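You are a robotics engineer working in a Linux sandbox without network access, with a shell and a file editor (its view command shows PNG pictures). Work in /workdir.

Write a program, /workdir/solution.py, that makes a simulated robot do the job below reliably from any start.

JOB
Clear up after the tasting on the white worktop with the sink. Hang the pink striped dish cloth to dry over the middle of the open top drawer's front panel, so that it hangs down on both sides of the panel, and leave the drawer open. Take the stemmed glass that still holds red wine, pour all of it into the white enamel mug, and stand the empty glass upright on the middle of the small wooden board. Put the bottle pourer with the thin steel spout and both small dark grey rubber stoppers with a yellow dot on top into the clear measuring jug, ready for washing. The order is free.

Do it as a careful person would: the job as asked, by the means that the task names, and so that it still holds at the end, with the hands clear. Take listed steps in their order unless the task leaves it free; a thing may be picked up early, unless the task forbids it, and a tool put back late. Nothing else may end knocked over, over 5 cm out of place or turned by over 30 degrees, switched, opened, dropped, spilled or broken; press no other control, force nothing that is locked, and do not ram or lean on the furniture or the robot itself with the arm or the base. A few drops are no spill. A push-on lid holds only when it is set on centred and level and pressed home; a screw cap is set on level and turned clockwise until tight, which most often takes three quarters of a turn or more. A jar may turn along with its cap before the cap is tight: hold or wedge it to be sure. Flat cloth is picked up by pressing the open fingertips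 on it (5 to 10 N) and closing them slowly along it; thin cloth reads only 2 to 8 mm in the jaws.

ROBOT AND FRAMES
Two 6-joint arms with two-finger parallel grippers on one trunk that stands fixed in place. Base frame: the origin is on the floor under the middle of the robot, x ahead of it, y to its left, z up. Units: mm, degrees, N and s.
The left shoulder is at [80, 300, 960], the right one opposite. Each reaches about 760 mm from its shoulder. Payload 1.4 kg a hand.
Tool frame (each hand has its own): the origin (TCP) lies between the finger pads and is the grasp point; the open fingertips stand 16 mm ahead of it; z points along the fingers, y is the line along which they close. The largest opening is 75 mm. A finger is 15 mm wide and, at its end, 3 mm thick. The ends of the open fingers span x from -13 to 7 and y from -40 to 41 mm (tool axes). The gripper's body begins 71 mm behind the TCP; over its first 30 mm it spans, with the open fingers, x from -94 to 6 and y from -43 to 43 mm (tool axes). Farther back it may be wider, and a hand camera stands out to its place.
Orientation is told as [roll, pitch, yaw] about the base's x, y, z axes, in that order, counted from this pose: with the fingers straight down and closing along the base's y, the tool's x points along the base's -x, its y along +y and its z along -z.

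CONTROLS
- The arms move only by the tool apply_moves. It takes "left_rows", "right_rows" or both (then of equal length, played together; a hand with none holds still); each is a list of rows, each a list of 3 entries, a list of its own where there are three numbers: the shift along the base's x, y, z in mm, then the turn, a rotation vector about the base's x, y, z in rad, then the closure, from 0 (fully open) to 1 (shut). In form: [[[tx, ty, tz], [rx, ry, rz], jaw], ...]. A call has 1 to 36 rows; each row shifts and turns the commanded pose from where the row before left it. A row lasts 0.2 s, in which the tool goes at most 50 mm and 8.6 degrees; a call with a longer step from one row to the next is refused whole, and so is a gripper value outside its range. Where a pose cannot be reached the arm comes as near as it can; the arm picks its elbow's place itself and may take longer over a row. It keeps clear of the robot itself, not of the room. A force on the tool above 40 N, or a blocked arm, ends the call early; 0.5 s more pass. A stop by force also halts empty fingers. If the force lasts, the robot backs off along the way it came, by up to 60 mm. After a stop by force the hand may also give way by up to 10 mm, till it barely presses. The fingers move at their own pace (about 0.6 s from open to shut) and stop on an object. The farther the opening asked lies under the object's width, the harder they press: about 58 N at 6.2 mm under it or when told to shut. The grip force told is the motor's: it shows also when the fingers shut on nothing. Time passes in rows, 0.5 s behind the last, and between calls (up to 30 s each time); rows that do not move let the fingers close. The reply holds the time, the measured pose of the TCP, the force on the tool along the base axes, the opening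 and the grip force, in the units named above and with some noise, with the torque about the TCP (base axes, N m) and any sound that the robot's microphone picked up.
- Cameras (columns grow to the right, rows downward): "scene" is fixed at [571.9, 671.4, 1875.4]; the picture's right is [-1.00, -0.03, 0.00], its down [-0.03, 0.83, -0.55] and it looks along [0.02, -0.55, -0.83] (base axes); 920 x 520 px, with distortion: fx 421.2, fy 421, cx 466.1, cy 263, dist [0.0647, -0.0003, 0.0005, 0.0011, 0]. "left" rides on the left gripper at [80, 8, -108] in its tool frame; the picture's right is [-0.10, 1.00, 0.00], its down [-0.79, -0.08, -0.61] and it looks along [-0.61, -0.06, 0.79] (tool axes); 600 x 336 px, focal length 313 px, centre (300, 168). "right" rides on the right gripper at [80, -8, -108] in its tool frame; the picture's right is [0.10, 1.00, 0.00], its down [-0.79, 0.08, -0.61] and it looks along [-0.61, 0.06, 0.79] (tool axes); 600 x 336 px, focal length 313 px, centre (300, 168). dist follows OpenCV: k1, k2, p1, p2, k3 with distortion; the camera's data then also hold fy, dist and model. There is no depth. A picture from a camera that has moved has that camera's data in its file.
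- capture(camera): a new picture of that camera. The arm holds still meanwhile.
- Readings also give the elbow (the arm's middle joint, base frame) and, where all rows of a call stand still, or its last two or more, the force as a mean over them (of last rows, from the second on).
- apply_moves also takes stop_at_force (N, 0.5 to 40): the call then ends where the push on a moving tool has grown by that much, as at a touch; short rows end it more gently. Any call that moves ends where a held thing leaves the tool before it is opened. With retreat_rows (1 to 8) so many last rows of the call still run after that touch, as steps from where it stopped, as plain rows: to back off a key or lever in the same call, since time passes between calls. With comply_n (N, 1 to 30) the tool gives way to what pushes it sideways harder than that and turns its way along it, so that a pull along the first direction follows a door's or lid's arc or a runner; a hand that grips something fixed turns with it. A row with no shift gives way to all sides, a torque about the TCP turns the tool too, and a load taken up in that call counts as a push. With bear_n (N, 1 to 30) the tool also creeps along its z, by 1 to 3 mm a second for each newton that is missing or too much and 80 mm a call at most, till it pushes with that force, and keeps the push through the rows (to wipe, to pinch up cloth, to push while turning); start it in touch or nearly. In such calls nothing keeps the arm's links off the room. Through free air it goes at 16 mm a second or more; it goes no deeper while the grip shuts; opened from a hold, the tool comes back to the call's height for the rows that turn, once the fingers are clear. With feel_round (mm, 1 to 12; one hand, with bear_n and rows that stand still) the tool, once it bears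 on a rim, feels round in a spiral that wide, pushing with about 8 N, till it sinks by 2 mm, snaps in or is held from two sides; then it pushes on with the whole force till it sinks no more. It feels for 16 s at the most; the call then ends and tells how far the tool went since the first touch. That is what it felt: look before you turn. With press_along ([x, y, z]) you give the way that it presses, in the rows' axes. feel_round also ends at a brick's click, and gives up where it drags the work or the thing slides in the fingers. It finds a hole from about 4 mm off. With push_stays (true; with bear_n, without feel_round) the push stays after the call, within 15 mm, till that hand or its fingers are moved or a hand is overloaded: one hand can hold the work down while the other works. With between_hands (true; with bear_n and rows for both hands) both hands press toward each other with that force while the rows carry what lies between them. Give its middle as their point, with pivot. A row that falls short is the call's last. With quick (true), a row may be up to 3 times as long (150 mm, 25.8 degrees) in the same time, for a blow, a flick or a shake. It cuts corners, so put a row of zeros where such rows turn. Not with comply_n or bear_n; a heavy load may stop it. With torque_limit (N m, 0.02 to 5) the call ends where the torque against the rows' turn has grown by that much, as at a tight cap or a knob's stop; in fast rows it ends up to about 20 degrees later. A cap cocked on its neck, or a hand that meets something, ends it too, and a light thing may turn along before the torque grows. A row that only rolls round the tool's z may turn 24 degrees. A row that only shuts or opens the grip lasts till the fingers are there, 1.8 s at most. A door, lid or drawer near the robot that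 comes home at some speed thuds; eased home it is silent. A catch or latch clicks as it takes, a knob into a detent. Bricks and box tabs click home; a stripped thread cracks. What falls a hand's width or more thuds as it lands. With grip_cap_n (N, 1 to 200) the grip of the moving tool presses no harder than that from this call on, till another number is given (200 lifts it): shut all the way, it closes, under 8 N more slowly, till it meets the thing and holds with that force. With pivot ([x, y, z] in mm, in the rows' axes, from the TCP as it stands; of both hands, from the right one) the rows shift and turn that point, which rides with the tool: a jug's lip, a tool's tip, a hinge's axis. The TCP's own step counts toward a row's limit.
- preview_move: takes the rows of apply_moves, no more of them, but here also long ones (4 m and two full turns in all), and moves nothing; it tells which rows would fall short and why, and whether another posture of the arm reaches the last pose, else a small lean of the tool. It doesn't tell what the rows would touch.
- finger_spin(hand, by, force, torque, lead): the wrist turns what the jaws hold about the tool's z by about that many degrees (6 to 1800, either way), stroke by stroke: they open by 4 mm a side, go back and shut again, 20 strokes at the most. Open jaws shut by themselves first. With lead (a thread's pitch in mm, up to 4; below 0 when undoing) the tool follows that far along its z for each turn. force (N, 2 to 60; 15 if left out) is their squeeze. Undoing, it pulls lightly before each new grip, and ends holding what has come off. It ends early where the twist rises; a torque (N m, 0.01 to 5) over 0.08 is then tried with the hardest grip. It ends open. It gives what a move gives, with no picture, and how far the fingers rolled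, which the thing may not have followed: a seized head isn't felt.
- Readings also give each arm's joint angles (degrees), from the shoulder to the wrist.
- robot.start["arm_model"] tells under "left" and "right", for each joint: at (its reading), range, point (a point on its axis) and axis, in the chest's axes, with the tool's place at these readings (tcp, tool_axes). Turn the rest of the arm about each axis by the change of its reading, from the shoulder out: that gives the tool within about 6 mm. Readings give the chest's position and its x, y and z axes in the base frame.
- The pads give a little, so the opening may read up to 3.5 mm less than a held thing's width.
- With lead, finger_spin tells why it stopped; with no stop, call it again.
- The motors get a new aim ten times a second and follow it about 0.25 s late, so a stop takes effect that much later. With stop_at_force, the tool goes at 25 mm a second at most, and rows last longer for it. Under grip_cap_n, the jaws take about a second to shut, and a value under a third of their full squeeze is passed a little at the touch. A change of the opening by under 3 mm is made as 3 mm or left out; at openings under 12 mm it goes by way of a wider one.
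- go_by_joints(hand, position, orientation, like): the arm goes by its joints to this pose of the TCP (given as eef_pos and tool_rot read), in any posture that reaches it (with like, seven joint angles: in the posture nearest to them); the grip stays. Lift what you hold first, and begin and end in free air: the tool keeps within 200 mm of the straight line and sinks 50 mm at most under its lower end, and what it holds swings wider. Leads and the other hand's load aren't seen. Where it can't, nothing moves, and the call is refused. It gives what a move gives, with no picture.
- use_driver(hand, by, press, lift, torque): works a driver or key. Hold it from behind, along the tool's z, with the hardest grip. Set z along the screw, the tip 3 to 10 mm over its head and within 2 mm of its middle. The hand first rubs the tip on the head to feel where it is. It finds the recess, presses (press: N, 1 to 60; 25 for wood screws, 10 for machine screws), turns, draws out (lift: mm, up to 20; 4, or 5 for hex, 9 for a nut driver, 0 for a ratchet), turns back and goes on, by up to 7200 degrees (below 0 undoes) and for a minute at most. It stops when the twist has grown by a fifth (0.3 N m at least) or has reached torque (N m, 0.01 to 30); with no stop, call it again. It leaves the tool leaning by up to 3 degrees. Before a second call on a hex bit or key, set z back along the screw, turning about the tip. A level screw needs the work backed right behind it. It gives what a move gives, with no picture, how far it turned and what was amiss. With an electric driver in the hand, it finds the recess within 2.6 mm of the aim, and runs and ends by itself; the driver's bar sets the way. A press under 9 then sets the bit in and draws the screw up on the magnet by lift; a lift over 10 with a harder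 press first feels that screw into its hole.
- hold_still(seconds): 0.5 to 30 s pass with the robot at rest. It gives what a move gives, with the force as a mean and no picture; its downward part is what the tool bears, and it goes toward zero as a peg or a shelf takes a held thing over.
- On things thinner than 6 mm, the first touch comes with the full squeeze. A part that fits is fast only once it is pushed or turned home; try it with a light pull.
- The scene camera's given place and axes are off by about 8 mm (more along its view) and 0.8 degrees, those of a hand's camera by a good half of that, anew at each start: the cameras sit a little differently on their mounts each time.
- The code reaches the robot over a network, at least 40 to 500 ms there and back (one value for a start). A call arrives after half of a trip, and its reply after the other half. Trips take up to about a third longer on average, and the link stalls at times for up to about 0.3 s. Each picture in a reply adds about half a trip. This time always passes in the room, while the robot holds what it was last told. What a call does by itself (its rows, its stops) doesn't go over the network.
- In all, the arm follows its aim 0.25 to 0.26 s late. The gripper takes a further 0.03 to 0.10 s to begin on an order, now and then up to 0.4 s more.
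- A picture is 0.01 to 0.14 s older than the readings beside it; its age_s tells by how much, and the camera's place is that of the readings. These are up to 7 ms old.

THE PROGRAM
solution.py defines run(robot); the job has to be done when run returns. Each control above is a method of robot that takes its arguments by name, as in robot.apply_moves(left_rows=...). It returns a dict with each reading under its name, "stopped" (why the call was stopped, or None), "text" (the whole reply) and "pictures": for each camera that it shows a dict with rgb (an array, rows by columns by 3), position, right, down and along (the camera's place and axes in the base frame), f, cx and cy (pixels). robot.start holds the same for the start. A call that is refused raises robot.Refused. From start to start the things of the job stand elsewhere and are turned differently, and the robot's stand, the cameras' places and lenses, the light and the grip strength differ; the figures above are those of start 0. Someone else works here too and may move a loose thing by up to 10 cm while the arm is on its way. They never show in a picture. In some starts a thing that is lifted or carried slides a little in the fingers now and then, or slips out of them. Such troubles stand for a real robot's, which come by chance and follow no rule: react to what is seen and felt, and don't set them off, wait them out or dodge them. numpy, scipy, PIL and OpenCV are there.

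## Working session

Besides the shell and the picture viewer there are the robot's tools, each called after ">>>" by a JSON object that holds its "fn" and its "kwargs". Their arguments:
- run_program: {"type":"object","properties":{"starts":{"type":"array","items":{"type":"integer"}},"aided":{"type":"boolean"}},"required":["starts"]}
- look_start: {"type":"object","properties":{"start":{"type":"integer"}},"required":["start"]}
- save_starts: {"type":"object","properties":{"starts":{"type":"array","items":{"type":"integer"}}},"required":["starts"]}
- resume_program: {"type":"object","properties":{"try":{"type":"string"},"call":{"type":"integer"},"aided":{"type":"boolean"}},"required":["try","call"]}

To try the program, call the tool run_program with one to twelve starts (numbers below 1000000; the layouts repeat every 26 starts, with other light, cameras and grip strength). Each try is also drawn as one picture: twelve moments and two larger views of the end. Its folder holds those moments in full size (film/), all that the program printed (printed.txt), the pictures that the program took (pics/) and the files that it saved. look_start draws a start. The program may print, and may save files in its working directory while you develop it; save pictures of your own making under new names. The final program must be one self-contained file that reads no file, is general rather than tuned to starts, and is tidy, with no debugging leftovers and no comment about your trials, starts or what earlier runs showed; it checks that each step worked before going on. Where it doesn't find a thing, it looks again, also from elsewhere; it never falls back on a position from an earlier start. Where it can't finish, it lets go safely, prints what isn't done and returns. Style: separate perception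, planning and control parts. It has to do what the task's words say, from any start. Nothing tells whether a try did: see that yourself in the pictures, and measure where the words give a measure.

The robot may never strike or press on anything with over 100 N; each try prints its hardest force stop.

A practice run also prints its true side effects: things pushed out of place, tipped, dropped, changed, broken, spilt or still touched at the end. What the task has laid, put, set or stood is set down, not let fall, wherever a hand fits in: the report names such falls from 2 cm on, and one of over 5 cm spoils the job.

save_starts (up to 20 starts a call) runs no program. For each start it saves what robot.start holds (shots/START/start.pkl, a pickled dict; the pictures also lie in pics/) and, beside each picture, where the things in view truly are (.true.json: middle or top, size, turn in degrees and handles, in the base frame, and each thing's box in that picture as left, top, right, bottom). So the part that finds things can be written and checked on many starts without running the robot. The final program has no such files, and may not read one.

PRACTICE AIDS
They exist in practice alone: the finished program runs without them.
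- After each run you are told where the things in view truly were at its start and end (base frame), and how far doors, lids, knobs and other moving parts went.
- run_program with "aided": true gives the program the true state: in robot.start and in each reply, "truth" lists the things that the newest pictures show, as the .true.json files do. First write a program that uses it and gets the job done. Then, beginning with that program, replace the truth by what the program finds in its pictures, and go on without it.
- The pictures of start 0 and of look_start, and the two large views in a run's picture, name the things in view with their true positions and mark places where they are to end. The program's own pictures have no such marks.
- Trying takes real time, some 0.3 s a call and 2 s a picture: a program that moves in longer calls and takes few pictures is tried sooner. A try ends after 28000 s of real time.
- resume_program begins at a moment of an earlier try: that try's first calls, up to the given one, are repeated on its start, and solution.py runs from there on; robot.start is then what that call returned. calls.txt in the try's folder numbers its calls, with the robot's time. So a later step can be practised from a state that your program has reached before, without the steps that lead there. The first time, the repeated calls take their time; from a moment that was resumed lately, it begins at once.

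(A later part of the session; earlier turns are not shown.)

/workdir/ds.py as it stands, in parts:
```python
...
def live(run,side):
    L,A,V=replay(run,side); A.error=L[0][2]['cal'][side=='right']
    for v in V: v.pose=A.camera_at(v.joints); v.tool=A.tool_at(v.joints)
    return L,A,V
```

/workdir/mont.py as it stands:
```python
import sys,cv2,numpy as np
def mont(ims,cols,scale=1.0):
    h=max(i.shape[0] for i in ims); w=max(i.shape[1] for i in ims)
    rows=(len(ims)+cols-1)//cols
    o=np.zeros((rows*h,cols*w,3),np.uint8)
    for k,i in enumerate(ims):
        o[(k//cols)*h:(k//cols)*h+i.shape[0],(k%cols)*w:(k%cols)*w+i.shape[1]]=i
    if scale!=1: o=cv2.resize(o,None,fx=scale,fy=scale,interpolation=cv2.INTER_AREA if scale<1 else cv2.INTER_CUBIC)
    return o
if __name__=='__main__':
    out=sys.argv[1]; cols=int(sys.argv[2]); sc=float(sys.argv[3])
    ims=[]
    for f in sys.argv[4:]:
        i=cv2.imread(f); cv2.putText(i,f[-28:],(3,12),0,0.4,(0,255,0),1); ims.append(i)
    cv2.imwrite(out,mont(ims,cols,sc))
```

>>> {"fn": "run_program", "kwargs": {"starts": [310,311,312,313,314,315,316,317]}}

```text
start 310: the program ran to its end; ended at 382 s after 182 calls; force stops 0; side effects: none; picture: runs/024_start310/film.png
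truly, at the start (base frame, mm): dish cloth middle [721.0, -199.0, 911.0], its own corners [[563.0, -354.0, 907.0], [865.0, -357.0, 911.0], [873.0, -53.0, 911.0], [571.0, -51.0, 910.0]], 100% lying open; used tasting glass middle [650.0, 200.0, 986.0], turned 0.0 degrees; enamel mug middle [785.0, 190.0, 950.0], turned 0.0 degrees; wooden box lid middle [688.0, 25.0, 915.0], turned -2.0 degrees; vacuum stopper middle [610.0, 280.0, 927.0], turned 0.0 degrees; measuring jug middle [626.0, 475.0, 984.0], turned 90.0 degrees; vacuum stopper middle [610.0, 340.0, 927.0], turned 0.0 degrees; bottle pourer middle [687.0, 310.0, 948.0], turned 0.0 degrees; top drawer middle [674.0, -209.0, 787.0], slid to 150.0 (shut 0.0, open 475.0); opened wine bottle middle [355.0, -665.0, 1030.0], turned 180.0 degrees; opened wine bottle middle [245.0, -665.0, 1030.0], turned 180.0 degrees
truly, at the end (base frame, mm): dish cloth middle [463.0, -215.0, 819.0], its own corners [[426.0, -349.0, 727.0], [529.0, -312.0, 768.0], [533.0, -164.0, 768.0], [425.0, -92.0, 753.0]], 27% lying open; used tasting glass middle [651.0, 200.0, 986.0], turned 0.0 degrees; enamel mug middle [785.0, 190.0, 950.0], turned 0.0 degrees; wooden box lid middle [688.0, 25.0, 915.0], turned -2.0 degrees; vacuum stopper middle [654.0, 468.0, 932.0], turned 45.0 degrees; measuring jug middle [626.0, 474.0, 984.0], turned 90.0 degrees; vacuum stopper middle [629.0, 486.0, 931.0], turned -64.0 degrees; bottle pourer middle [619.0, 441.0, 951.0], turned 20.0 degrees; opened wine bottle middle [355.0, -665.0, 1030.0], turned 180.0 degrees; opened wine bottle middle [245.0, -665.0, 1030.0], turned 180.0 degrees; top drawer middle [674.0, -209.0, 787.0], slid to 150.0 (shut 0.0, open 475.0)
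truly, parts that move: top drawer slides from 0 (shut) to 475 (open) mm: 150 at the start, 150 to 150 on the way, 150 at the end; kettle switch turns from 0 (shut) to 14 (open) degrees: 0 at the start, 0 to 0 on the way, 0 at the end; second drawer slides from 0 (shut) to 475 (open) mm: 0 at the start, 0 to 0 on the way, 0 at the end; tap spout turns from 0 (shut) to 60 (open) degrees: 0 at the start, 0 to 0 on the way, 0 at the end
Trouble: the mug was not found.
Trouble: the mug was not found.
Trouble: the mug was not found.
Trouble: the mug was not found.
Trouble: the mug was not found.
Trouble: the mug was not found.
Trouble: the stopper is no longer where it was found.
  [note] 126 heard: thud
Not done: emptying the glass and standing it on the board.

start 311: the program ran to its end; ended at 356 s after 175 calls; force stops 0; side effects: none; picture: runs/024_start311/film.png
truly, at the start (base frame, mm): dish cloth middle [721.0, -199.0, 911.0], its own corners [[563.0, -354.0, 907.0], [865.0, -357.0, 911.0], [873.0, -53.0, 911.0], [571.0, -51.0, 910.0]], 100% lying open; used tasting glass middle [650.0, 200.0, 986.0], turned 0.0 degrees; enamel mug middle [785.0, 190.0, 950.0], turned 0.0 degrees; wooden box lid middle [697.0, 21.0, 915.0], turned -14.0 degrees; vacuum stopper middle [610.0, 280.0, 927.0], turned 0.0 degrees; measuring jug middle [626.0, 475.0, 984.0], turned 90.0 degrees; vacuum stopper middle [610.0, 340.0, 927.0], turned 0.0 degrees; bottle pourer middle [687.0, 310.0, 948.0], turned 0.0 degrees; top drawer middle [674.0, -209.0, 787.0], slid to 150.0 (shut 0.0, open 475.0); opened wine bottle middle [355.0, -665.0, 1030.0], turned 180.0 degrees; opened wine bottle middle [245.0, -665.0, 1030.0], turned 180.0 degrees
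truly, at the end (base frame, mm): dish cloth middle [464.0, -209.0, 821.0], its own corners [[427.0, -345.0, 728.0], [534.0, -299.0, 768.0], [524.0, -158.0, 768.0], [433.0, -143.0, 768.0]], 28% lying open; used tasting glass middle [696.0, 19.0, 996.0], turned -15.0 degrees; enamel mug middle [785.0, 190.0, 950.0], turned 0.0 degrees; wooden box lid middle [697.0, 21.0, 915.0], turned -14.0 degrees; vacuum stopper middle [652.0, 468.0, 932.0], turned 95.0 degrees; measuring jug middle [626.0, 475.0, 984.0], turned 90.0 degrees; vacuum stopper middle [628.0, 487.0, 936.0], turned 91.0 degrees; bottle pourer middle [598.0, 460.0, 946.0], turned -92.0 degrees; opened wine bottle middle [355.0, -665.0, 1030.0], turned 180.0 degrees; opened wine bottle middle [245.0, -665.0, 1030.0], turned 180.0 degrees; top drawer middle [674.0, -209.0, 787.0], slid to 150.0 (shut 0.0, open 475.0)
truly, parts that move: top drawer slides from 0 (shut) to 475 (open) mm: 150 at the start, 150 to 150 on the way, 150 at the end; kettle switch turns from 0 (shut) to 14 (open) degrees: 0 at the start, 0 to 0 on the way, 0 at the end; second drawer slides from 0 (shut) to 475 (open) mm: 0 at the start, 0 to 0 on the way, 0 at the end; spray bottle trigger turns from 0 (shut) to 20 (open) degrees: -0 at the start, -0 to -0 on the way, -0 at the end; tap spout turns from 0 (shut) to 60 (open) degrees: 0 at the start, 0 to 0 on the way, 0 at the end
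  [note] 113 heard: thud
The job is done.

start 312: the program ran to its end; ended at 357 s after 186 calls; force stops 0; side effects: none; picture: runs/024_start312/film.png
truly, at the start (base frame, mm): dish cloth middle [721.0, -199.0, 911.0], its own corners [[563.0, -354.0, 907.0], [865.0, -357.0, 911.0], [873.0, -53.0, 911.0], [571.0, -51.0, 910.0]], 100% lying open; used tasting glass middle [650.0, 200.0, 986.0], turned 0.0 degrees; enamel mug middle [785.0, 190.0, 950.0], turned 0.0 degrees; wooden box lid middle [717.0, 27.0, 915.0], turned 168.0 degrees; vacuum stopper middle [610.0, 280.0, 927.0], turned 0.0 degrees; measuring jug middle [626.0, 475.0, 984.0], turned 90.0 degrees; vacuum stopper middle [610.0, 340.0, 927.0], turned 0.0 degrees; bottle pourer middle [687.0, 310.0, 948.0], turned 0.0 degrees; top drawer middle [674.0, -209.0, 787.0], slid to 150.0 (shut 0.0, open 475.0); opened wine bottle middle [355.0, -665.0, 1030.0], turned 180.0 degrees; opened wine bottle middle [245.0, -665.0, 1030.0], turned 180.0 degrees
truly, at the end (base frame, mm): dish cloth middle [460.0, -211.0, 817.0], its own corners [[427.0, -339.0, 717.0], [514.0, -320.0, 768.0], [529.0, -110.0, 768.0], [430.0, -173.0, 755.0]], 30% lying open; used tasting glass middle [716.0, 24.0, 996.0], turned -14.0 degrees; enamel mug middle [785.0, 190.0, 950.0], turned 0.0 degrees; wooden box lid middle [717.0, 27.0, 915.0], turned 168.0 degrees; vacuum stopper middle [652.0, 474.0, 932.0], turned -46.0 degrees; measuring jug middle [626.0, 475.0, 984.0], turned 90.0 degrees; vacuum stopper middle [610.0, 485.0, 932.0], turned 147.0 degrees; bottle pourer middle [606.0, 436.0, 948.0], turned -37.0 degrees; opened wine bottle middle [355.0, -665.0, 1030.0], turned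 180.0 degrees; opened wine bottle middle [245.0, -665.0, 1030.0], turned 180.0 degrees; top drawer middle [674.0, -209.0, 787.0], slid to 150.0 (shut 0.0, open 475.0)
truly, parts that move: top drawer slides from 0 (shut) to 475 (open) mm: 150 at the start, 150 to 150 on the way, 150 at the end; kettle switch turns from 0 (shut) to 14 (open) degrees: 0 at the start, 0 to 0 on the way, 0 at the end; spray bottle trigger turns from 0 (shut) to 20 (open) degrees: -0 at the start, -0 to -0 on the way, -0 at the end; tap spout turns from 0 (shut) to 60 (open) degrees: 0 at the start, 0 to 0 on the way, 0 at the end
  [note] 127 heard: thud
  [note] 173 heard: thud
The job is done.

start 313: the program ran to its end; ended at 348 s after 177 calls; force stops 0; side effects: none; picture: runs/024_start313/film.png
truly, at the start (base frame, mm): dish cloth middle [721.0, -199.0, 911.0], its own corners [[563.0, -354.0, 907.0], [865.0, -357.0, 911.0], [873.0, -53.0, 911.0], [571.0, -51.0, 910.0]], 100% lying open; used tasting glass middle [650.0, 200.0, 986.0], turned 0.0 degrees; enamel mug middle [785.0, 190.0, 950.0], turned 0.0 degrees; wooden box lid middle [649.0, 60.0, 915.0], turned 176.0 degrees; vacuum stopper middle [610.0, 280.0, 927.0], turned 0.0 degrees; measuring jug middle [626.0, 475.0, 984.0], turned 90.0 degrees; vacuum stopper middle [610.0, 340.0, 927.0], turned 0.0 degrees; bottle pourer middle [687.0, 310.0, 948.0], turned 0.0 degrees; top drawer middle [674.0, -209.0, 787.0], slid to 150.0 (shut 0.0, open 475.0); opened wine bottle middle [355.0, -665.0, 1030.0], turned 180.0 degrees; opened wine bottle middle [245.0, -665.0, 1030.0], turned 180.0 degrees
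truly, at the end (base frame, mm): dish cloth middle [464.0, -210.0, 820.0], its own corners [[426.0, -348.0, 728.0], [534.0, -304.0, 768.0], [529.0, -155.0, 768.0], [423.0, -87.0, 759.0]], 29% lying open; used tasting glass middle [643.0, 59.0, 996.0], turned -13.0 degrees; enamel mug middle [785.0, 190.0, 950.0], turned 0.0 degrees; wooden box lid middle [649.0, 60.0, 915.0], turned 176.0 degrees; vacuum stopper middle [654.0, 470.0, 932.0], turned -14.0 degrees; measuring jug middle [626.0, 474.0, 984.0], turned 90.0 degrees; vacuum stopper middle [617.0, 485.0, 931.0], turned -140.0 degrees; bottle pourer middle [611.0, 441.0, 950.0], turned -6.0 degrees; opened wine bottle middle [355.0, -665.0, 1030.0], turned 180.0 degrees; opened wine bottle middle [245.0, -665.0, 1030.0], turned 180.0 degrees; top drawer middle [674.0, -209.0, 787.0], slid to 150.0 (shut 0.0, open 475.0)
truly, parts that move: top drawer slides from 0 (shut) to 475 (open) mm: 150 at the start, 150 to 150 on the way, 150 at the end; kettle switch turns from 0 (shut) to 14 (open) degrees: 0 at the start, 0 to 0 on the way, 0 at the end; spray bottle trigger turns from 0 (shut) to 20 (open) degrees: -0 at the start, -0 to -0 on the way, -0 at the end; tap spout turns from 0 (shut) to 60 (open) degrees: 0 at the start, 0 to 0 on the way, 0 at the end
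  [note] 114 heard: thud
The job is done.

start 314: the program ran to its end; ended at 367 s after 185 calls; force stops 0; side effects: none; picture: runs/024_start314/film.png
truly, at the start (base frame, mm): dish cloth middle [721.0, -199.0, 911.0], its own corners [[563.0, -354.0, 907.0], [865.0, -357.0, 911.0], [873.0, -53.0, 911.0], [571.0, -51.0, 910.0]], 100% lying open; used tasting glass middle [650.0, 200.0, 986.0], turned 0.0 degrees; enamel mug middle [785.0, 190.0, 950.0], turned 0.0 degrees; wooden box lid middle [713.0, 52.0, 915.0], turned 180.0 degrees; vacuum stopper middle [610.0, 280.0, 927.0], turned 0.0 degrees; measuring jug middle [626.0, 475.0, 984.0], turned 90.0 degrees; vacuum stopper middle [610.0, 340.0, 927.0], turned 0.0 degrees; bottle pourer middle [687.0, 310.0, 948.0], turned 0.0 degrees; top drawer middle [674.0, -209.0, 787.0], slid to 150.0 (shut 0.0, open 475.0); opened wine bottle middle [355.0, -665.0, 1030.0], turned 180.0 degrees; opened wine bottle middle [245.0, -665.0, 1030.0], turned 180.0 degrees
truly, at the end (base frame, mm): dish cloth middle [464.0, -210.0, 821.0], its own corners [[425.0, -346.0, 728.0], [534.0, -300.0, 768.0], [525.0, -160.0, 768.0], [432.0, -144.0, 771.0]], 28% lying open; used tasting glass middle [714.0, 50.0, 996.0], turned -12.0 degrees; enamel mug middle [785.0, 190.0, 950.0], turned 0.0 degrees; wooden box lid middle [713.0, 52.0, 915.0], turned 180.0 degrees; vacuum stopper middle [654.0, 452.0, 932.0], turned 96.0 degrees; measuring jug middle [626.0, 475.0, 984.0], turned 90.0 degrees; vacuum stopper middle [632.0, 488.0, 931.0], turned -44.0 degrees; bottle pourer middle [619.0, 439.0, 935.0], turned 16.0 degrees; opened wine bottle middle [355.0, -665.0, 1030.0], turned 180.0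 degrees; opened wine bottle middle [245.0, -665.0, 1030.0], turned 180.0 degrees; top drawer middle [674.0, -209.0, 787.0], slid to 150.0 (shut 0.0, open 475.0)
truly, parts that move: top drawer slides from 0 (shut) to 475 (open) mm: 150 at the start, 150 to 150 on the way, 150 at the end; kettle switch turns from 0 (shut) to 14 (open) degrees: 0 at the start, 0 to 0 on the way, 0 at the end; second drawer slides from 0 (shut) to 475 (open) mm: 0 at the start, 0 to 0 on the way, 0 at the end; spray bottle trigger turns from 0 (shut) to 20 (open) degrees: -0 at the start, -0 to -0 on the way, -0 at the end; tap spout turns from 0 (shut) to 60 (open) degrees: 0 at the start, 0 to 0 on the way, 0 at the end; tap lever turns from 0 (shut) to 40 (open) degrees: 0 at the start, 0 to 0 on the way, 0 at the end
  [note] 126 heard: thud
The job is done.

start 315: the program ran to its end; ended at 503 s after 244 calls; force stops 0; side effects: none; picture: runs/024_start315/film.png
truly, at the start (base frame, mm): dish cloth middle [721.0, -199.0, 911.0], its own corners [[563.0, -354.0, 907.0], [865.0, -357.0, 911.0], [873.0, -53.0, 911.0], [571.0, -51.0, 910.0]], 100% lying open; used tasting glass middle [650.0, 200.0, 986.0], turned 0.0 degrees; enamel mug middle [785.0, 190.0, 950.0], turned 0.0 degrees; wooden box lid middle [705.0, 46.0, 915.0], turned 80.0 degrees; vacuum stopper middle [610.0, 280.0, 927.0], turned 0.0 degrees; measuring jug middle [626.0, 475.0, 984.0], turned 90.0 degrees; vacuum stopper middle [610.0, 340.0, 927.0], turned 0.0 degrees; bottle pourer middle [687.0, 310.0, 948.0], turned 0.0 degrees; top drawer middle [674.0, -209.0, 787.0], slid to 150.0 (shut 0.0, open 475.0); opened wine bottle middle [245.0, -665.0, 1030.0], turned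 180.0 degrees
truly, at the end (base frame, mm): dish cloth middle [465.0, -218.0, 820.0], its own corners [[413.0, -351.0, 753.0], [538.0, -267.0, 768.0], [549.0, -166.0, 768.0], [423.0, -88.0, 752.0]], 26% lying open; used tasting glass middle [650.0, 200.0, 986.0], turned 0.0 degrees; enamel mug middle [785.0, 190.0, 950.0], turned 0.0 degrees; wooden box lid middle [705.0, 46.0, 915.0], turned 80.0 degrees; vacuum stopper middle [655.0, 463.0, 932.0], turned 110.0 degrees; measuring jug middle [626.0, 475.0, 984.0], turned 90.0 degrees; vacuum stopper middle [628.0, 457.0, 944.0], turned 7.0 degrees; bottle pourer middle [600.0, 450.0, 928.0], turned 106.0 degrees; opened wine bottle middle [245.0, -665.0, 1030.0], turned 180.0 degrees; top drawer middle [674.0, -209.0, 787.0], slid to 150.0 (shut 0.0, open 475.0)
truly, parts that move: top drawer slides from 0 (shut) to 475 (open) mm: 150 at the start, 150 to 150 on the way, 150 at the end; kettle switch turns from 0 (shut) to 14 (open) degrees: 0 at the start, 0 to 0 on the way, 0 at the end; spray bottle trigger turns from 0 (shut) to 20 (open) degrees: -0 at the start, -0 to -0 on the way, -0 at the end; tap spout turns from 0 (shut) to 60 (open) degrees: 0 at the start, 0 to 0 on the way, 0 at the end
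  [stopped] 71 stopped in row 9 (left hand): the arm was blocked; the commanded pose is now the measured one
Trouble: the left hand was stopped: stopped in row 9 (left hand): the arm was blocked; the commanded pose is now the measured one.
  [stopped] 76 stopped in row 5 (left hand): the arm was blocked; the commanded pose is now the measured one
Trouble: the left hand was stopped: stopped in row 5 (left hand): the arm was blocked; the commanded pose is now the measured one.
  [stopped] 79 stopped in row 5 (left hand): the arm was blocked; the commanded pose is now the measured one
Trouble: the left hand was stopped: stopped in row 5 (left hand): the arm was blocked; the commanded pose is now the measured one.
  [stopped] 94 stopped in row 5 (left hand): the arm was blocked; the commanded pose is now the measured one
Trouble: the left hand was stopped: stopped in row 5 (left hand): the arm was blocked; the commanded pose is now the measured one.
  [stopped] 112 stopped in row 9 (left hand): the arm was blocked; the commanded pose is now the measured one
Trouble: the left hand was stopped: stopped in row 9 (left hand): the arm was blocked; the commanded pose is now the measured one.
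  [stopped] 128 stopped in row 9 (left hand): the arm was blocked; the commanded pose is now the measured one
Trouble: the left hand was stopped: stopped in row 9 (left hand): the arm was blocked; the commanded pose is now the measured one.
  [note] 163 heard: thud
Not done: emptying the glass and standing it on the board.

start 316: the program ran to its end; ended at 349 s after 172 calls; force stops 0; side effects: none; picture: runs/024_start316/film.png
truly, at the start (base frame, mm): dish cloth middle [721.0, -199.0, 911.0], its own corners [[563.0, -354.0, 907.0], [865.0, -357.0, 911.0], [873.0, -53.0, 911.0], [571.0, -51.0, 910.0]], 100% lying open; used tasting glass middle [650.0, 200.0, 986.0], turned 0.0 degrees; enamel mug middle [785.0, 190.0, 950.0], turned 0.0 degrees; wooden box lid middle [675.0, 41.0, 915.0], turned 0.0 degrees; vacuum stopper middle [610.0, 280.0, 927.0], turned 0.0 degrees; measuring jug middle [626.0, 475.0, 984.0], turned 90.0 degrees; vacuum stopper middle [610.0, 340.0, 927.0], turned 0.0 degrees; bottle pourer middle [687.0, 310.0, 948.0], turned 0.0 degrees; top drawer middle [674.0, -209.0, 787.0], slid to 150.0 (shut 0.0, open 475.0); opened wine bottle middle [355.0, -665.0, 1030.0], turned 180.0 degrees; opened wine bottle middle [245.0, -665.0, 1030.0], turned 180.0 degrees
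truly, at the end (base frame, mm): dish cloth middle [460.0, -220.0, 818.0], its own corners [[426.0, -327.0, 709.0], [499.0, -329.0, 778.0], [535.0, -126.0, 768.0], [420.0, -105.0, 799.0]], 28% lying open; used tasting glass middle [674.0, 41.0, 996.0], turned -13.0 degrees; enamel mug middle [785.0, 190.0, 950.0], turned 0.0 degrees; wooden box lid middle [675.0, 41.0, 915.0], turned 0.0 degrees; vacuum stopper middle [645.0, 441.0, 932.0], turned 111.0 degrees; measuring jug middle [626.0, 475.0, 984.0], turned 90.0 degrees; vacuum stopper middle [649.0, 473.0, 933.0], turned -65.0 degrees; bottle pourer middle [606.0, 448.0, 943.0], turned -32.0 degrees; opened wine bottle middle [355.0, -665.0, 1030.0], turned 180.0 degrees; opened wine bottle middle [245.0, -665.0, 1030.0], turned 180.0 degrees; top drawer middle [674.0, -209.0, 787.0], slid to 150.0 (shut 0.0, open 475.0)
truly, parts that move: top drawer slides from 0 (shut) to 475 (open) mm: 150 at the start, 150 to 150 on the way, 150 at the end; kettle switch turns from 0 (shut) to 14 (open) degrees: 0 at the start, 0 to 0 on the way, 0 at the end; spray bottle trigger turns from 0 (shut) to 20 (open) degrees: -0 at the start, -0 to -0 on the way, -0 at the end; tap spout turns from 0 (shut) to 60 (open) degrees: 0 at the start, 0 to 0 on the way, 0 at the end
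  [note] 115 heard: thud
The job is done.

start 317: the program ran to its end; ended at 346 s after 180 calls; force stops 0; side effects: none; picture: runs/024_start317/film.png
truly, at the start (base frame, mm): dish cloth middle [721.0, -199.0, 911.0], its own corners [[563.0, -354.0, 907.0], [865.0, -357.0, 911.0], [873.0, -53.0, 911.0], [571.0, -51.0, 910.0]], 100% lying open; used tasting glass middle [650.0, 200.0, 986.0], turned 0.0 degrees; enamel mug middle [785.0, 190.0, 950.0], turned 0.0 degrees; wooden box lid middle [653.0, 54.0, 915.0], turned 169.0 degrees; vacuum stopper middle [610.0, 280.0, 927.0], turned 0.0 degrees; measuring jug middle [626.0, 475.0, 984.0], turned 90.0 degrees; vacuum stopper middle [610.0, 340.0, 927.0], turned 0.0 degrees; bottle pourer middle [687.0, 310.0, 948.0], turned 0.0 degrees; top drawer middle [674.0, -209.0, 787.0], slid to 150.0 (shut 0.0, open 475.0); opened wine bottle middle [355.0, -665.0, 1030.0], turned 180.0 degrees; opened wine bottle middle [245.0, -665.0, 1030.0], turned 180.0 degrees
truly, at the end (base frame, mm): dish cloth middle [463.0, -218.0, 821.0], its own corners [[429.0, -347.0, 723.0], [519.0, -314.0, 769.0], [528.0, -179.0, 768.0], [427.0, -167.0, 774.0]], 28% lying open; used tasting glass middle [654.0, 53.0, 996.0], turned -21.0 degrees; enamel mug middle [785.0, 190.0, 950.0], turned 0.0 degrees; wooden box lid middle [653.0, 54.0, 915.0], turned 169.0 degrees; vacuum stopper middle [647.0, 477.0, 932.0], turned -48.0 degrees; measuring jug middle [626.0, 474.0, 984.0], turned 90.0 degrees; vacuum stopper middle [640.0, 436.0, 936.0], turned -118.0 degrees; bottle pourer middle [601.0, 451.0, 950.0], turned 3.0 degrees; opened wine bottle middle [355.0, -665.0, 1030.0], turned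 180.0 degrees; opened wine bottle middle [245.0, -665.0, 1030.0], turned 180.0 degrees; top drawer middle [674.0, -209.0, 787.0], slid to 150.0 (shut 0.0, open 475.0)
truly, parts that move: top drawer slides from 0 (shut) to 475 (open) mm: 150 at the start, 150 to 150 on the way, 150 at the end; kettle switch turns from 0 (shut) to 14 (open) degrees: 0 at the start, 0 to 0 on the way, 0 at the end; spray bottle trigger turns from 0 (shut) to 20 (open) degrees: -0 at the start, -0 to -0 on the way, -0 at the end; tap spout turns from 0 (shut) to 60 (open) degrees: 0 at the start, 0 to 0 on the way, 0 at the end
  [note] 118 heard: thud
  [note] 168 heard: thud
The job is done.
```

```bash
cd /workdir && cat ds.py e26.py e37.py; head -c 2500 runs/024_start310/detail.txt; echo; echo ------; head -c 3500 runs/024_start315/detail.txt; sed -n 60,82p runs/024_start315/calls.txt | cut -c1-200
```

```text
import pickle,glob,sys,time,numpy as np,cv2
from lib import *
from mont import mont
np.set_printoptions(precision=1,suppress=True,linewidth=190)
def replay(run,side,upto=None):
    L=pickle.load(open(run+'/log.pkl','rb')); A=ArmModel(L[0][2],side); V=[]; last=L[0][2]
    for i,(n,k,r) in enumerate(L[:upto]):
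        if side+'_width' in r: last=r
        if n=='capture' and k['camera']==side:
            p=r['pictures'][side]; q=A.joints_of_picture(p,np.array(last[side+'_joint angles'])[A.JOINTS])
            v=View(p,q,A.camera_at(q)); v.call=i; v.width=last[side+'_width']; v.truth=r.get('truth')
            for part in gripper_parts(v.width): v.hide(A.tool_at(q).to_world(part),3)
            V.append(v)
    return L,A,V
def truth(L):
    T={}
    for t in L[0][2]['truth']: T.setdefault(t['name'],[]).append(np.array(t['centre'],float))
    return dict(glass=T['used tasting glass'][0],mug=T['enamel mug'][0]-[16,0,0],board=T['wooden box lid'][0],stoppers=sorted(T['vacuum stopper'],key=lambda c:c[1]),pourer=T['bottle pourer'][0],jug=T['measuring jug'][0]-[0,15,0],cloth=T['dish cloth'][0],drawer=T['top drawer'][0])
RUNS=sorted(glob.glob('runs/010_*'))
def stage1(run,side):
    import os
    L,A,V=replay(run,side); f=f'{run}/cal_{side}.pkl'
    if os.path.exists(f):
        A.error,tips=pickle.load(open(f,'rb'))
        for v in V: v.pose=A.camera_at(v.joints)
    else:
        tips=calibrate_arm(A,V); pickle.dump((A.error,tips),open(f,'wb'))
    return L,A,V,tips
def draw(v,things,z=2):
    im=cv2.resize(v.rgb[...,::-1],None,fx=z,fy=z,interpolation=cv2.INTER_CUBIC)
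    for t in things:
        P,D=t.shape.outline(t.pose.to_local(v.pose.position)[None])
        for u in v.project(t.pose.to_world(P[0])): cv2.circle(im,tuple(np.round((u+.5)*z-.5).astype(int)),1,(0,255,0),-1)
    return np.ascontiguousarray(im[::-1,::-1])
def stage2(run,side):
    L,A,V=replay(run,side); A.error=pickle.load(open(run+'/cal2.pkl','rb'))[side=='right']
    for v in V: v.pose=A.camera_at(v.joints)
    return L,A,V
def live(run,side):
    L,A,V=replay(run,side); A.error=L[0][2]['cal'][side=='right']
    for v in V: v.pose=A.camera_at(v.joints); v.tool=A.tool_at(v.joints)
    return L,A,V
from ds import *
run=sys.argv[1]; side=sys.argv[2]; L,A,V=live(run,side); calls=list(map(int,sys.argv[3:]))
ims=[]
for c in calls:
    v=[v for v in V if v.call>=c][0]
    im=np.ascontiguousarray(v.rgb[::-1,::-1,::-1]); cv2.putText(im,str(v.call),(3,14),0,0.5,(0,255,0),1); ims.append(im)
cv2.imwrite('v/a.png',mont(ims,2))
from ds import *
def best_false(shape,W,fx,things):
    t=find_round(shape,W,fx,things); return f'{t.match:.2f}'
for run in sys.argv[1:]:
    L,A,V=live(run,'left'); D=[l for l in open(run+'/detail.txt')]
    fx=float([l for l in D if 'get_bearings' in l][0].split()[2])
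    S=[int(l.split()[0][1:]) for l in D if ' survey ' in l]
    for W,shapes in [(V[:7],[JUG,MUG,BOARD,GLASS])]+[([v for v in V if v.call<=c][-4:],[JUG,MUG,BOARD]) for c in (S[-3],S[-1])]:
        things=find_things(W,fx,shapes+list(SMALL_PARTS))
        print(run[-3:],' '.join(f'{t.shape.name[:2]}{t.match:.2f}' for t in things),'| false',*[best_false(s,W,fx,things) for s in (STOPPER,POURER)],end='  ||  ')
    print()
 #29 get_bearings 576.0 [ 471.3 -209.3  878. ] glass[647. 202. 910.]0.15 board[687.  27. 910.]0.39 stopper[607. 340. 910.]0.39 stopper[607. 281. 910.]0.37 pourer[684. 311. 910.]0.28 jug[626. 460. 910.]0.22
 #41 set_opening 2.1 err [ 1.8 -1.4  1. ]
 #46 set_opening 60.2 err [ 1.6 -0.3  0.8]
 #49 hanging_cloth (178.0, -14.0)
 #52 sight glass [0.3 1.7 0.2] 0.15
 #54 sight glass [-0.1  0.8  0.9] 0.12
 #56 set_opening 62.1 err [-0.1  0.2  1.7]
 #58 sight_in_hand 1.00 [ 6.   0.  -0.8] 2
 #66 set_opening 75.0 err [-1.1  0.2 -3.1]
 #76 survey jug[625. 460. 910.]0.21 mug[758. 195. 910.]0.10 board[680.  27. 910.]0.37 glass[649. 201. 910.]0.16 stopper[607. 341. 910.]0.37 stopper[607. 281. 910.]0.37 pourer[684. 311. 910.]0.31
 #78 sight stopper [5.  3.2 2. ] 0.01
 #98 survey jug[626. 460. 910.]0.23 mug[762. 192. 910.]0.16 board[687.  27. 910.]0.36 glass[648. 202. 910.]0.16 stopper[608. 341. 910.]0.33 stopper[637. 306. 910.]0.29
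 #114 survey jug[625. 460. 910.]0.22 mug[758. 194. 910.]0.15 board[687.  29. 910.]0.34 glass[648. 202. 910.]0.17 stopper[607. 341. 910.]0.35 stopper[636. 307. 910.]0.29 pourer[683. 311. 910.]0.13
 #116 sight stopper [-0.9 -1.4 -0.8] 0.27
 #118 set_opening 22.9 err [2.7 0.8 2. ]
 #121 is_in_place jug True
 #126 set_opening 40.9 err [-0.1 -1.7 -5. ]
 #136 survey jug[626. 460. 910.]0.22 mug[760. 192. 910.]0.10 board[687.  27. 910.]0.36 glass[649. 201. 910.]0.17 stopper[608. 341. 910.]0.40 pourer[684. 311. 910.]0.31
 #138 sight pourer [0.1 2.6 0.2] 0.24
 #140 set_opening 30.8 err [-0.2  0.8  2.1]
 #143 is_in_place jug True
 #148 set_opening 40.8 err [ 2.1 -1.3  1. ]
 #158 survey jug[626. 460. 910.]0.22 mug[758. 192. 910.]0.11 board[687.  27. 910.]0.38 glass[648. 201. 910.]0.17 stopper[608. 341. 910.]0.38
 #160 sight stopper [-1.2  1.4 -1.6] 0.31
 #162 set_opening 23.0 err [4.1 2.1 3.2]
 #165 is_in_place jug True
 #169 set_opening 41.0 err [ 0.1  1.7 -0.9]
 #180 survey jug[627. 461. 910.]0.19 mug[761. 194. 910.]0.10 board[687.  27. 910.]0.37 glass[648. 201. 910.]0.17

------
 #29 get_bearings 579.0 [ 471.7 -207.3  878. ] glass[651. 200. 910.]0.14 mug[770. 189. 910.]0.12 board[708.  47. 910.]0.42 stopper[611. 280. 910.]0.35 stopper[611. 339. 910.]0.37 pourer[688. 310. 910.]0.27 jug[631. 461. 910.]0.19
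 #42 set_opening 2.1 err [3.  0.4 2.9]
 #47 set_opening 59.8 err [ 0.7 -0.4 -0.7]
 #50 hanging_cloth (146.0, -16.0)
 #53 sight glass [-0.1  0.8  0.9] 0.11
 #55 sight glass [ 1.4  2.6 -2.1] 0.13
 #57 set_opening 62.6 err [-0.2 -0.2  1.9]
 #59 sight_in_hand 1.00 [0. 0. 0.] 0
 #61 sight_in_hand 1.00 [0. 0. 0.] 0
 #62 is_in_place mug True
 #83 sight_in_hand 1.00 [0. 0. 0.] 0
 #84 is_in_place mug True
 #96 move err [-0.3  0.2 -9. ] at [ 763.  136. 1067.] e65
 #102 sight_in_hand 1.00 [0. 0. 0.] 0
 #103 is_in_place mug True
 #118 sight_in_hand 1.00 [0. 0. 0.] 0
 #119 is_in_place mug True
 #130 move err [ 0.6 -1.2 -6.9] at [ 763.  136. 1067.] e65
 #134 set_opening 74.9 err [0.6 0.2 1.7]
 #152 survey jug[629. 460. 910.]0.19 mug[766. 190. 910.]0.15 board[706.  47. 910.]0.40 stopper[611. 280. 910.]0.38 stopper[611. 340. 910.]0.38 pourer[687. 310. 910.]0.29
 #154 sight stopper [2.  1.6 0.1] 0.36
 #156 set_opening 23.1 err [ 0.4 -0.9 -7.2]
 #159 is_in_place jug True
 #163 set_opening 40.9 err [0.2 0.8 3.1]
 #181 survey jug[629. 459. 910.]0.19 mug[767. 190. 910.]0.15 board[706.  47. 910.]0.41 stopper[611. 339. 910.]0.38 pourer[687. 310. 910.]0.29
 #185 sight pourer [0.6 1.6 1.7] 0.26
 #187 set_opening 30.8 err [-0.8 -0.2 -4.9]
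 #190 is_in_place jug True
 #195 set_opening 40.9 err [-1.4  0.6 -7.5]
 #213 survey jug[629. 459. 910.]0.19 mug[764. 190. 910.]0.15 board[706.  47. 910.]0.41 stopper[611. 339. 910.]0.39
 #215 sight stopper [-0.3  0.1 -2.6] 0.37
 #217 set_opening 23.1 err [ 2.1 -1.   0.7]
 #220 is_in_place jug True
 #224 set_opening 40.9 err [ 0.8 -0.1  1.1]
 #242 survey jug[630. 460. 910.]0.19 mug[764. 191. 910.]0.15 board[706.  47. 910.]0.40
60 119.3 s apply_moves
61 119.4 s capture
62 119.7 s capture
63 122.5 s apply_moves
64 125.0 s apply_moves
65 127.4 s apply_moves
66 128.8 s hold_still
67 131.3 s apply_moves
68 132.7 s hold_still
69 135.1 s apply_moves
70 136.5 s hold_still
71 139.5 s apply_moves
72 140.4 s go_by_joints
73 145.2 s apply_moves
74 146.7 s apply_moves
75 150.4 s apply_moves
76 152.5 s apply_moves
77 154.0 s apply_moves
78 157.6 s go_by_joints
79 159.7 s apply_moves
80 161.2 s apply_moves
81 164.2 s go_by_joints
82 165.8 s apply_moves
```

View /workdir/runs/024_start315/film.png

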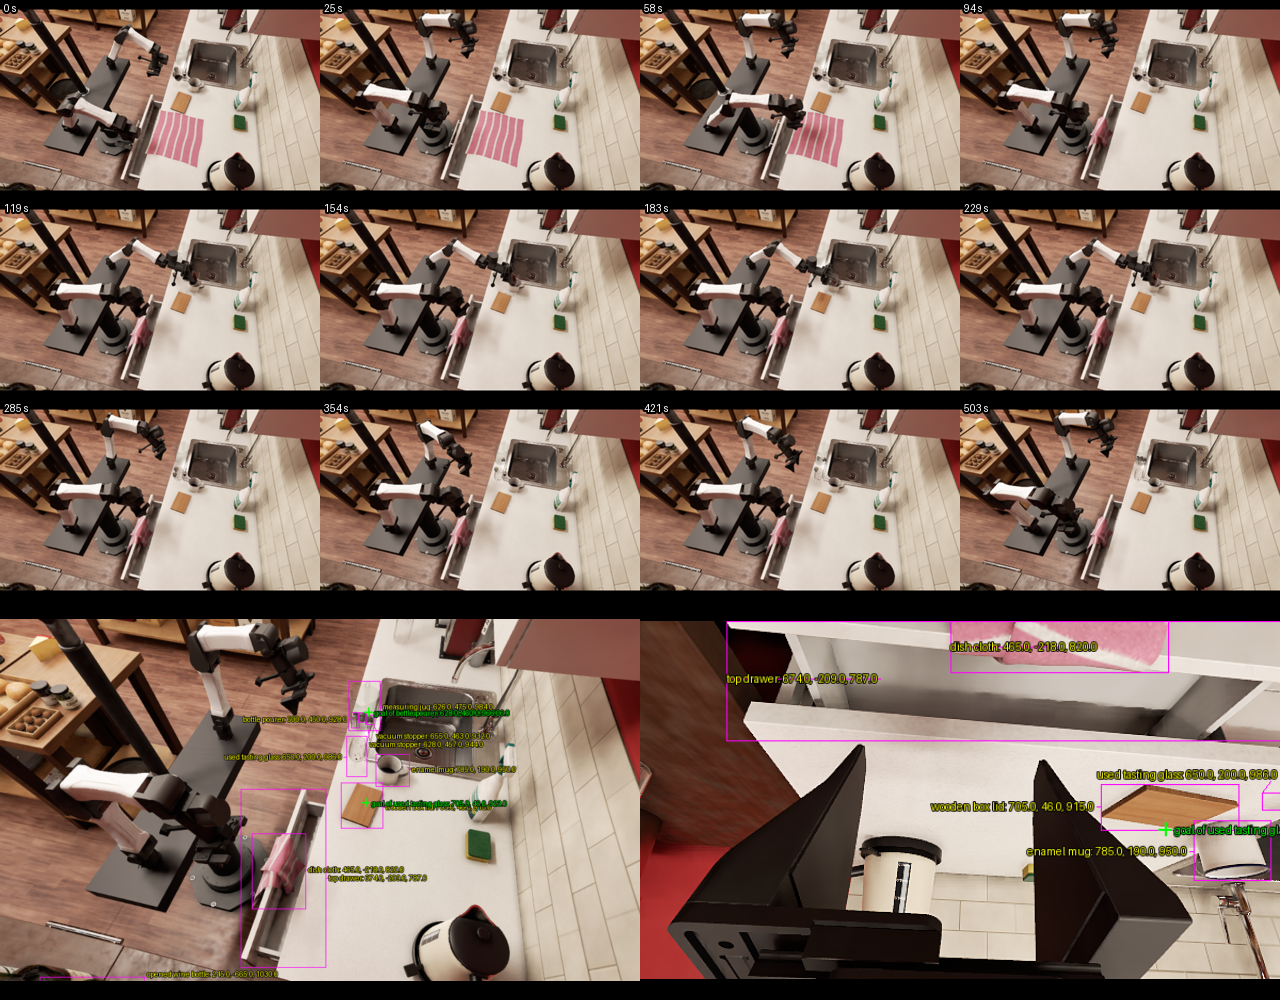

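```bash
cd /workdir && cat > e38.py <<'EOF'
from ds import *
run=sys.argv[1]; a,b=map(int,sys.argv[2:4])
L,A,V=live(run,'left')
print(A.limits.T)
for i in range(a,b):
    n,k,r=L[i]
    if 'left_joint angles' in r and n!='capture':
        rows=k.get('left_rows')
        print(i,n,len(rows) if rows else '', np.array(r['left_joint angles']), np.array(r['left_eef_pos']), np.array(r['left_force']), np.array(r['left_ft_torque'])*10, r['left_width'], (r['stopped'] or '')[:30])
        if rows and r['stopped']: print(np.c_[[x[0] for x in rows],np.degrees([x[1] for x in rows])]); print(r['text'])
EOF
python3 e38.py runs/024_start315 59 98
```

```text
[[-148.  -88.    2.  -88.    2. -118.]
 [ 173.  118.  175.   88.  178.  118.]]
60 apply_moves 23 [ 10.8  45.    0.   65.  -24.7  87.   32.3] [ 740.1  137.7 1102.4] [-8.1  1.9 -3.7] [ 0.1 -1.3 -0.4] 62.6 
63 apply_moves 9 [ 10.6  46.3   0.   70.5 -33.9  86.8  47.2] [ 737.3  131.1 1084.8] [-3.6  0.7 -0.7] [0.1 1.3 0.3] 62.6 
64 apply_moves 9 [ 10.2  46.7   0.   72.  -36.6  86.6  61.8] [ 734.6  129.1 1087.7] [ 0.4  0.3 -0.3] [1.  0.8 0.2] 62.6 
65 apply_moves 9 [  9.7  47.5   0.   73.6 -38.9  86.   72.1] [ 732.8  131.1 1082.1] [-0.7 -0.2 -0.1] [0.8 0.7 0.5] 62.6 
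66 hold_still  [  9.7  47.5   0.   73.6 -38.9  86.   72.1] [ 732.8  131.1 1081.9] [-1.2 -0.8  0.4] [0.8 0.7 0.9] 62.6 
67 apply_moves 9 [  9.5  47.5   0.   74.4 -39.2  85.8  82. ] [ 731.3  131.3 1083.4] [ 1.3 -1.  -1.1] [0.4 0.4 0.6] 62.6 
68 hold_still  [  9.5  47.5   0.   74.4 -39.2  85.8  82. ] [ 731.3  131.4 1083.2] [ 0.9 -0.7 -1.4] [0.8 0.2 0.2] 62.6 
69 apply_moves 9 [  9.1  47.5   0.   74.4 -39.2  85.5  92.2] [ 730.8  135.1 1091.1] [ 3.2 -1.1 -0.3] [0.9 0.3 0. ] 62.6 
70 hold_still  [  9.1  47.5   0.   74.4 -39.2  85.5  92.2] [ 730.8  135.1 1091. ] [ 2.8 -0.5 -1.2] [0.9 0.8 0.3] 62.6 
71 apply_moves 9 [  8.6  47.6   0.   74.6 -37.   84.9 101.4] [ 732.   139.8 1086.9] [-0.4 -0.4 -0.4] [ 0.1  0.  -0.1] 62.6 stopped in row 9 (left hand): 
[[ 0.   0.3  0.2 -0.5  0.3 -0.1]
 [-0.4  0.7  3.4 -1.1  0.2 -0.2]
 [-0.6  1.   5.1 -1.6  0.2 -0.3]
 [-0.7  1.   5.2 -1.6  0.2 -0.3]
 [-0.6  1.   4.7 -1.6  0.1 -0.3]
 [-0.2  0.9  3.1 -1.6  0.3 -0.3]
 [-0.1  0.6  2.1 -1.1  0.2 -0.2]
 [-0.1  0.3  1.1 -0.5  0.1 -0.1]
 [ 0.   0.   0.   0.   0.   0. ]]
time: 139.5
left_eef_pos: [732.0, 139.8, 1086.9]
left_tool_rot: [-94.9, 11.0, 75.3]
left_force: [-0.4, -0.4, -0.4]
left_ft_torque: [0.01, 0.0, -0.01]
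left_width: 62.6
left_finger_force: 25.5
left_joint angles: [8.6, 47.6, 0.0, 74.6, -37.0, 84.9, 101.4]
left_elbow: [272.1, 268.0, 1138.1]
right_eef_pos: [495.1, -157.4, 1055.9]
right_tool_rot: [0.1, -41.0, 43.4]
right_force: [-0.1, 0.1, -0.7]
right_ft_torque: [-0.01, 0.01, -0.01]
right_width: 74.9
right_finger_force: 0.1
right_joint angles: [13.4, 17.8, 0.0, 72.7, 52.6, 70.7, -23.6]
right_elbow: [158.0, -276.9, 1210.9]
left joints allow a turn about the tool's z of: [210.0, -10.0]
chest position: [0.1, -0.0, 960.0]
chest axes: [[1.0, 0.0, -0.0001], [0.0, 1.0, 0.0], [0.0001, 0.0, 1.0]]
stops so far: 1
stopped in row 9 (left hand): the arm was blocked; the commanded pose is now the measured one
72 go_by_joints  [  8.7  47.6   0.   74.7 -36.7  84.9 101.4] [ 732.   138.8 1084.6] [2.  0.7 0.1] [ 0.1  0.  -0.2] 62.6 
73 apply_moves 21 [ 10.9  45.4   0.   65.3 -24.8  87.3  32.1] [ 741.1  137.2 1095.4] [-0.3  0.9 -4.4] [-0.3 -0.9 -0.4] 62.6 
74 apply_moves  [ 10.9  45.4   0.   65.2 -24.8  87.3  32.1] [ 741.   137.1 1095.7] [-0.7  1.4 -4.2] [-0.3 -0.6 -0.5] 62.6 
75 apply_moves 4 [ 10.9  45.3   0.   65.1 -24.5  87.3  32.1] [ 740.7  137.  1096.4] [-1.1  0.1 -4.2] [-0.3 -0.6 -0.2] 62.6 
76 apply_moves 5 [ 10.8  45.5   0.   65.3 -22.6  87.2  32. ] [ 740.6  138.6 1084.6] [ 5.3 -1.7 -0.7] [-0.5 -0.5 -0.1] 62.3 stopped in row 5 (left hand): 
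[[ 0.   0.3  0.7 -0.  -0.1 -0. ]
 [ 0.   0.3  0.8 -0.1 -0.1 -0. ]
 [ 0.   0.3  0.7 -0.  -0.1 -0. ]
 [ 0.   0.2  0.5 -0.  -0.1 -0. ]
 [ 0.   0.   0.   0.   0.   0. ]]
time: 152.5
left_eef_pos: [740.6, 138.6, 1084.6]
left_tool_rot: [-93.5, -58.0, 79.4]
left_force: [5.3, -1.7, -0.7]
left_ft_torque: [-0.05, -0.05, -0.01]
left_width: 62.3
left_finger_force: 30.5
left_joint angles: [10.8, 45.5, 0.0, 65.3, -22.6, 87.2, 32.0]
left_elbow: [265.0, 261.0, 1145.1]
right_eef_pos: [495.3, -157.4, 1055.7]
right_tool_rot: [0.1, -41.0, 43.4]
right_force: [0.3, -0.4, -0.6]
right_ft_torque: [0.0, 0.03, 0.0]
right_width: 74.9
right_finger_force: 0.1
right_joint angles: [13.3, 17.8, 0.0, 72.7, 52.5, 70.7, -23.6]
right_elbow: [158.0, -276.9, 1210.9]
left joints allow a turn about the tool's z of: [140.0, -80.0]
chest position: [0.1, -0.0, 960.0]
chest axes: [[1.0, 0.0, -0.0001], [0.0, 1.0, 0.0], [0.0001, 0.0, 1.0]]
stops so far: 2
stopped in row 5 (left hand): the arm was blocked; the commanded pose is now the measured one
77 apply_moves  [ 10.8  45.5   0.   65.3 -22.6  87.2  32. ] [ 740.6  138.2 1084.2] [ 0.2 -0.4 -0.5] [-0.2 -1.  -0.2] 62.3 
78 go_by_joints  [ 10.7  45.5   0.   65.3 -22.2  87.2  32.1] [ 740.5  139.4 1082.6] [ 0.  -0.9 -2.8] [ 0.5 -1.2  0.1] 62.3 
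79 apply_moves 5 [ 10.8  45.6   0.   65.5 -22.1  87.   31.9] [ 739.9  137.9 1079.3] [-0.4 -0.3 -0.5] [-0.1 -0.2 -0.3] 62.3 stopped in row 5 (left hand): 
[[-0.3 -0.1  9.  -0.3 -1.4 -0. ]
 [-1.2 -0.1 12.6 -0.4 -1.6 -0.1]
 [-1.  -0.2 12.  -0.4 -1.5 -0.1]
 [-0.4 -0.1  5.7 -0.2 -0.8 -0. ]
 [ 0.   0.   0.   0.   0.   0. ]]
time: 159.7
left_eef_pos: [739.9, 137.9, 1079.3]
left_tool_rot: [-91.9, -58.2, 77.8]
left_force: [-0.4, -0.3, -0.5]
left_ft_torque: [-0.01, -0.02, -0.03]
left_width: 62.3
left_finger_force: 32.0
left_joint angles: [10.8, 45.6, 0.0, 65.5, -22.1, 87.0, 31.9]
left_elbow: [265.0, 261.0, 1145.1]
right_eef_pos: [495.3, -157.5, 1055.7]
right_tool_rot: [0.1, -41.0, 43.4]
right_force: [-0.2, -0.5, 0.5]
right_ft_torque: [-0.01, 0.01, -0.05]
right_width: 74.9
right_finger_force: 0.0
right_joint angles: [13.3, 17.8, 0.0, 72.7, 52.6, 70.7, -23.6]
right_elbow: [158.0, -276.9, 1210.9]
left joints allow a turn about the tool's z of: [140.0, -80.0]
chest position: [0.0, -0.0, 960.0]
chest axes: [[1.0, 0.0, 0.0], [0.0, 1.0, 0.0], [0.0, 0.0, 1.0]]
stops so far: 3
stopped in row 5 (left hand): the arm was blocked; the commanded pose is now the measured one
80 apply_moves  [ 10.8  45.6   0.   65.5 -22.1  87.   31.9] [ 739.9  137.9 1079.1] [-1.4 -0.3 -0.4] [-0.3  0.3 -0.2] 62.3 
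81 go_by_joints  [ 10.8  45.6   0.   65.5 -21.8  87.   31.9] [ 739.9  137.9 1077.3] [-0.3 -0.7 -0.5] [ 0.2 -1.   0. ] 62.3 
82 apply_moves 5 [ 10.8  45.4   0.   64.6 -24.   87.1  32.1] [ 741.4  138.1 1097. ] [ 4.2 -0.6 -2.3] [0.5 1.  0.3] 62.3 
85 apply_moves 9 [ 10.6  46.4   0.   70.  -33.4  86.9  46.9] [ 738.1  131.2 1085.9] [ 0.6 -1.1 -0.3] [ 0.8  0.4 -0.3] 62.3 
86 apply_moves 9 [ 10.1  47.    0.   71.9 -36.9  86.5  61.8] [ 735.   129.5 1087.2] [ 0.6 -0.4  1.3] [0.7 0.7 0.7] 62.3 
87 apply_moves 9 [  9.8  47.6   0.   73.7 -39.1  86.2  72.2] [ 733.1  130.1 1080.8] [ 2.1 -2.4 -0.4] [ 0.6 -0.2  0.3] 62.3 
88 hold_still  [  9.8  47.6   0.   73.7 -39.1  86.2  72.2] [ 733.1  130.  1080.5] [-1.3 -0.6  0. ] [0.4 0.5 0.3] 62.3 
89 apply_moves 9 [  9.5  47.7   0.   74.2 -39.4  85.9  82. ] [ 731.9  131.  1083.4] [-3.4  1.6 -0.4] [ 0.9 -0.1  0. ] 62.3 
90 hold_still  [  9.5  47.7   0.   74.3 -39.4  85.9  82. ] [ 732.   131.8 1083.4] [ 2.1 -0.3 -1.2] [1.  0.  0.2] 62.3 
91 apply_moves 9 [  9.   47.7   0.   74.4 -39.5  85.2  92. ] [ 731.1  135.1 1090.6] [ 1.  -0.2 -1.8] [ 0.6 -0.2  0. ] 62.3 
92 hold_still  [  9.   47.7   0.   74.4 -39.5  85.2  92. ] [ 731.1  135.1 1090.6] [ 0.9  0.4 -2.4] [ 0.7 -0.3 -0.2] 62.3 
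93 apply_moves 9 [  8.5  47.4   0.   74.  -38.3  84.7 102.2] [ 731.5  140.7 1100.2] [-2.4  0.3 -3.6] [ 0.5 -0.4  0.3] 62.3 
94 apply_moves 5 [  8.6  47.6   0.   74.2 -36.6  84.7 101.8] [ 732.6  139.7 1088. ] [-0.5  0.4 -0.6] [ 0.1 -0.8  0.1] 62.3 stopped in row 5 (left hand): 
[[-0.1  0.   0.5 -0.  -0.1  0. ]
 [-0.1  0.1  0.6 -0.  -0.1  0. ]
 [-0.1  0.   0.5 -0.  -0.1  0. ]
 [-0.1  0.   0.4 -0.  -0.1  0. ]
 [ 0.   0.   0.   0.   0.   0. ]]
time: 187.7
left_eef_pos: [732.6, 139.7, 1088.0]
left_tool_rot: [-94.8, 11.3, 75.2]
left_force: [-0.5, 0.4, -0.6]
left_ft_torque: [0.01, -0.08, 0.01]
left_width: 62.3
left_finger_force: 31.3
left_joint angles: [8.6, 47.6, 0.0, 74.2, -36.6, 84.7, 101.8]
left_elbow: [272.8, 267.9, 1138.0]
right_eef_pos: [495.4, -157.6, 1055.7]
right_tool_rot: [0.1, -41.0, 43.4]
right_force: [-0.1, 0.2, 0.1]
right_ft_torque: [0.03, 0.05, -0.02]
right_width: 74.9
right_finger_force: 0.0
right_joint angles: [13.3, 17.8, 0.0, 72.7, 52.6, 70.7, -23.7]
right_elbow: [158.0, -276.9, 1210.9]
left joints allow a turn about the tool's z of: [210.0, -10.0]
chest position: [0.1, -0.0, 960.0]
chest axes: [[1.0, 0.0, -0.0001], [0.0, 1.0, 0.0], [0.0001, 0.0, 1.0]]
stops so far: 4
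stopped in row 5 (left hand): the arm was blocked; the commanded pose is now the measured one
95 go_by_joints  [  8.7  47.7   0.   74.3 -36.3  84.7 101.3] [ 732.4  138.2 1085.5] [-0.6  0.3  1.6] [-0.5 -0.1 -0.3] 62.3 
96 apply_moves 21 [ 10.7  45.5   0.   65.2 -24.2  87.   32.2] [ 741.2  138.1 1091.9] [-8.4  1.9 -6.5] [-0.7 -1.4  0. ] 62.3 
97 apply_moves  [ 10.7  45.5   0.   65.1 -24.2  87.   32.2] [ 741.3  138.2 1092.9] [-1.5 -0.6 -4.3] [-0.3 -0.5  0. ] 62.3 
```

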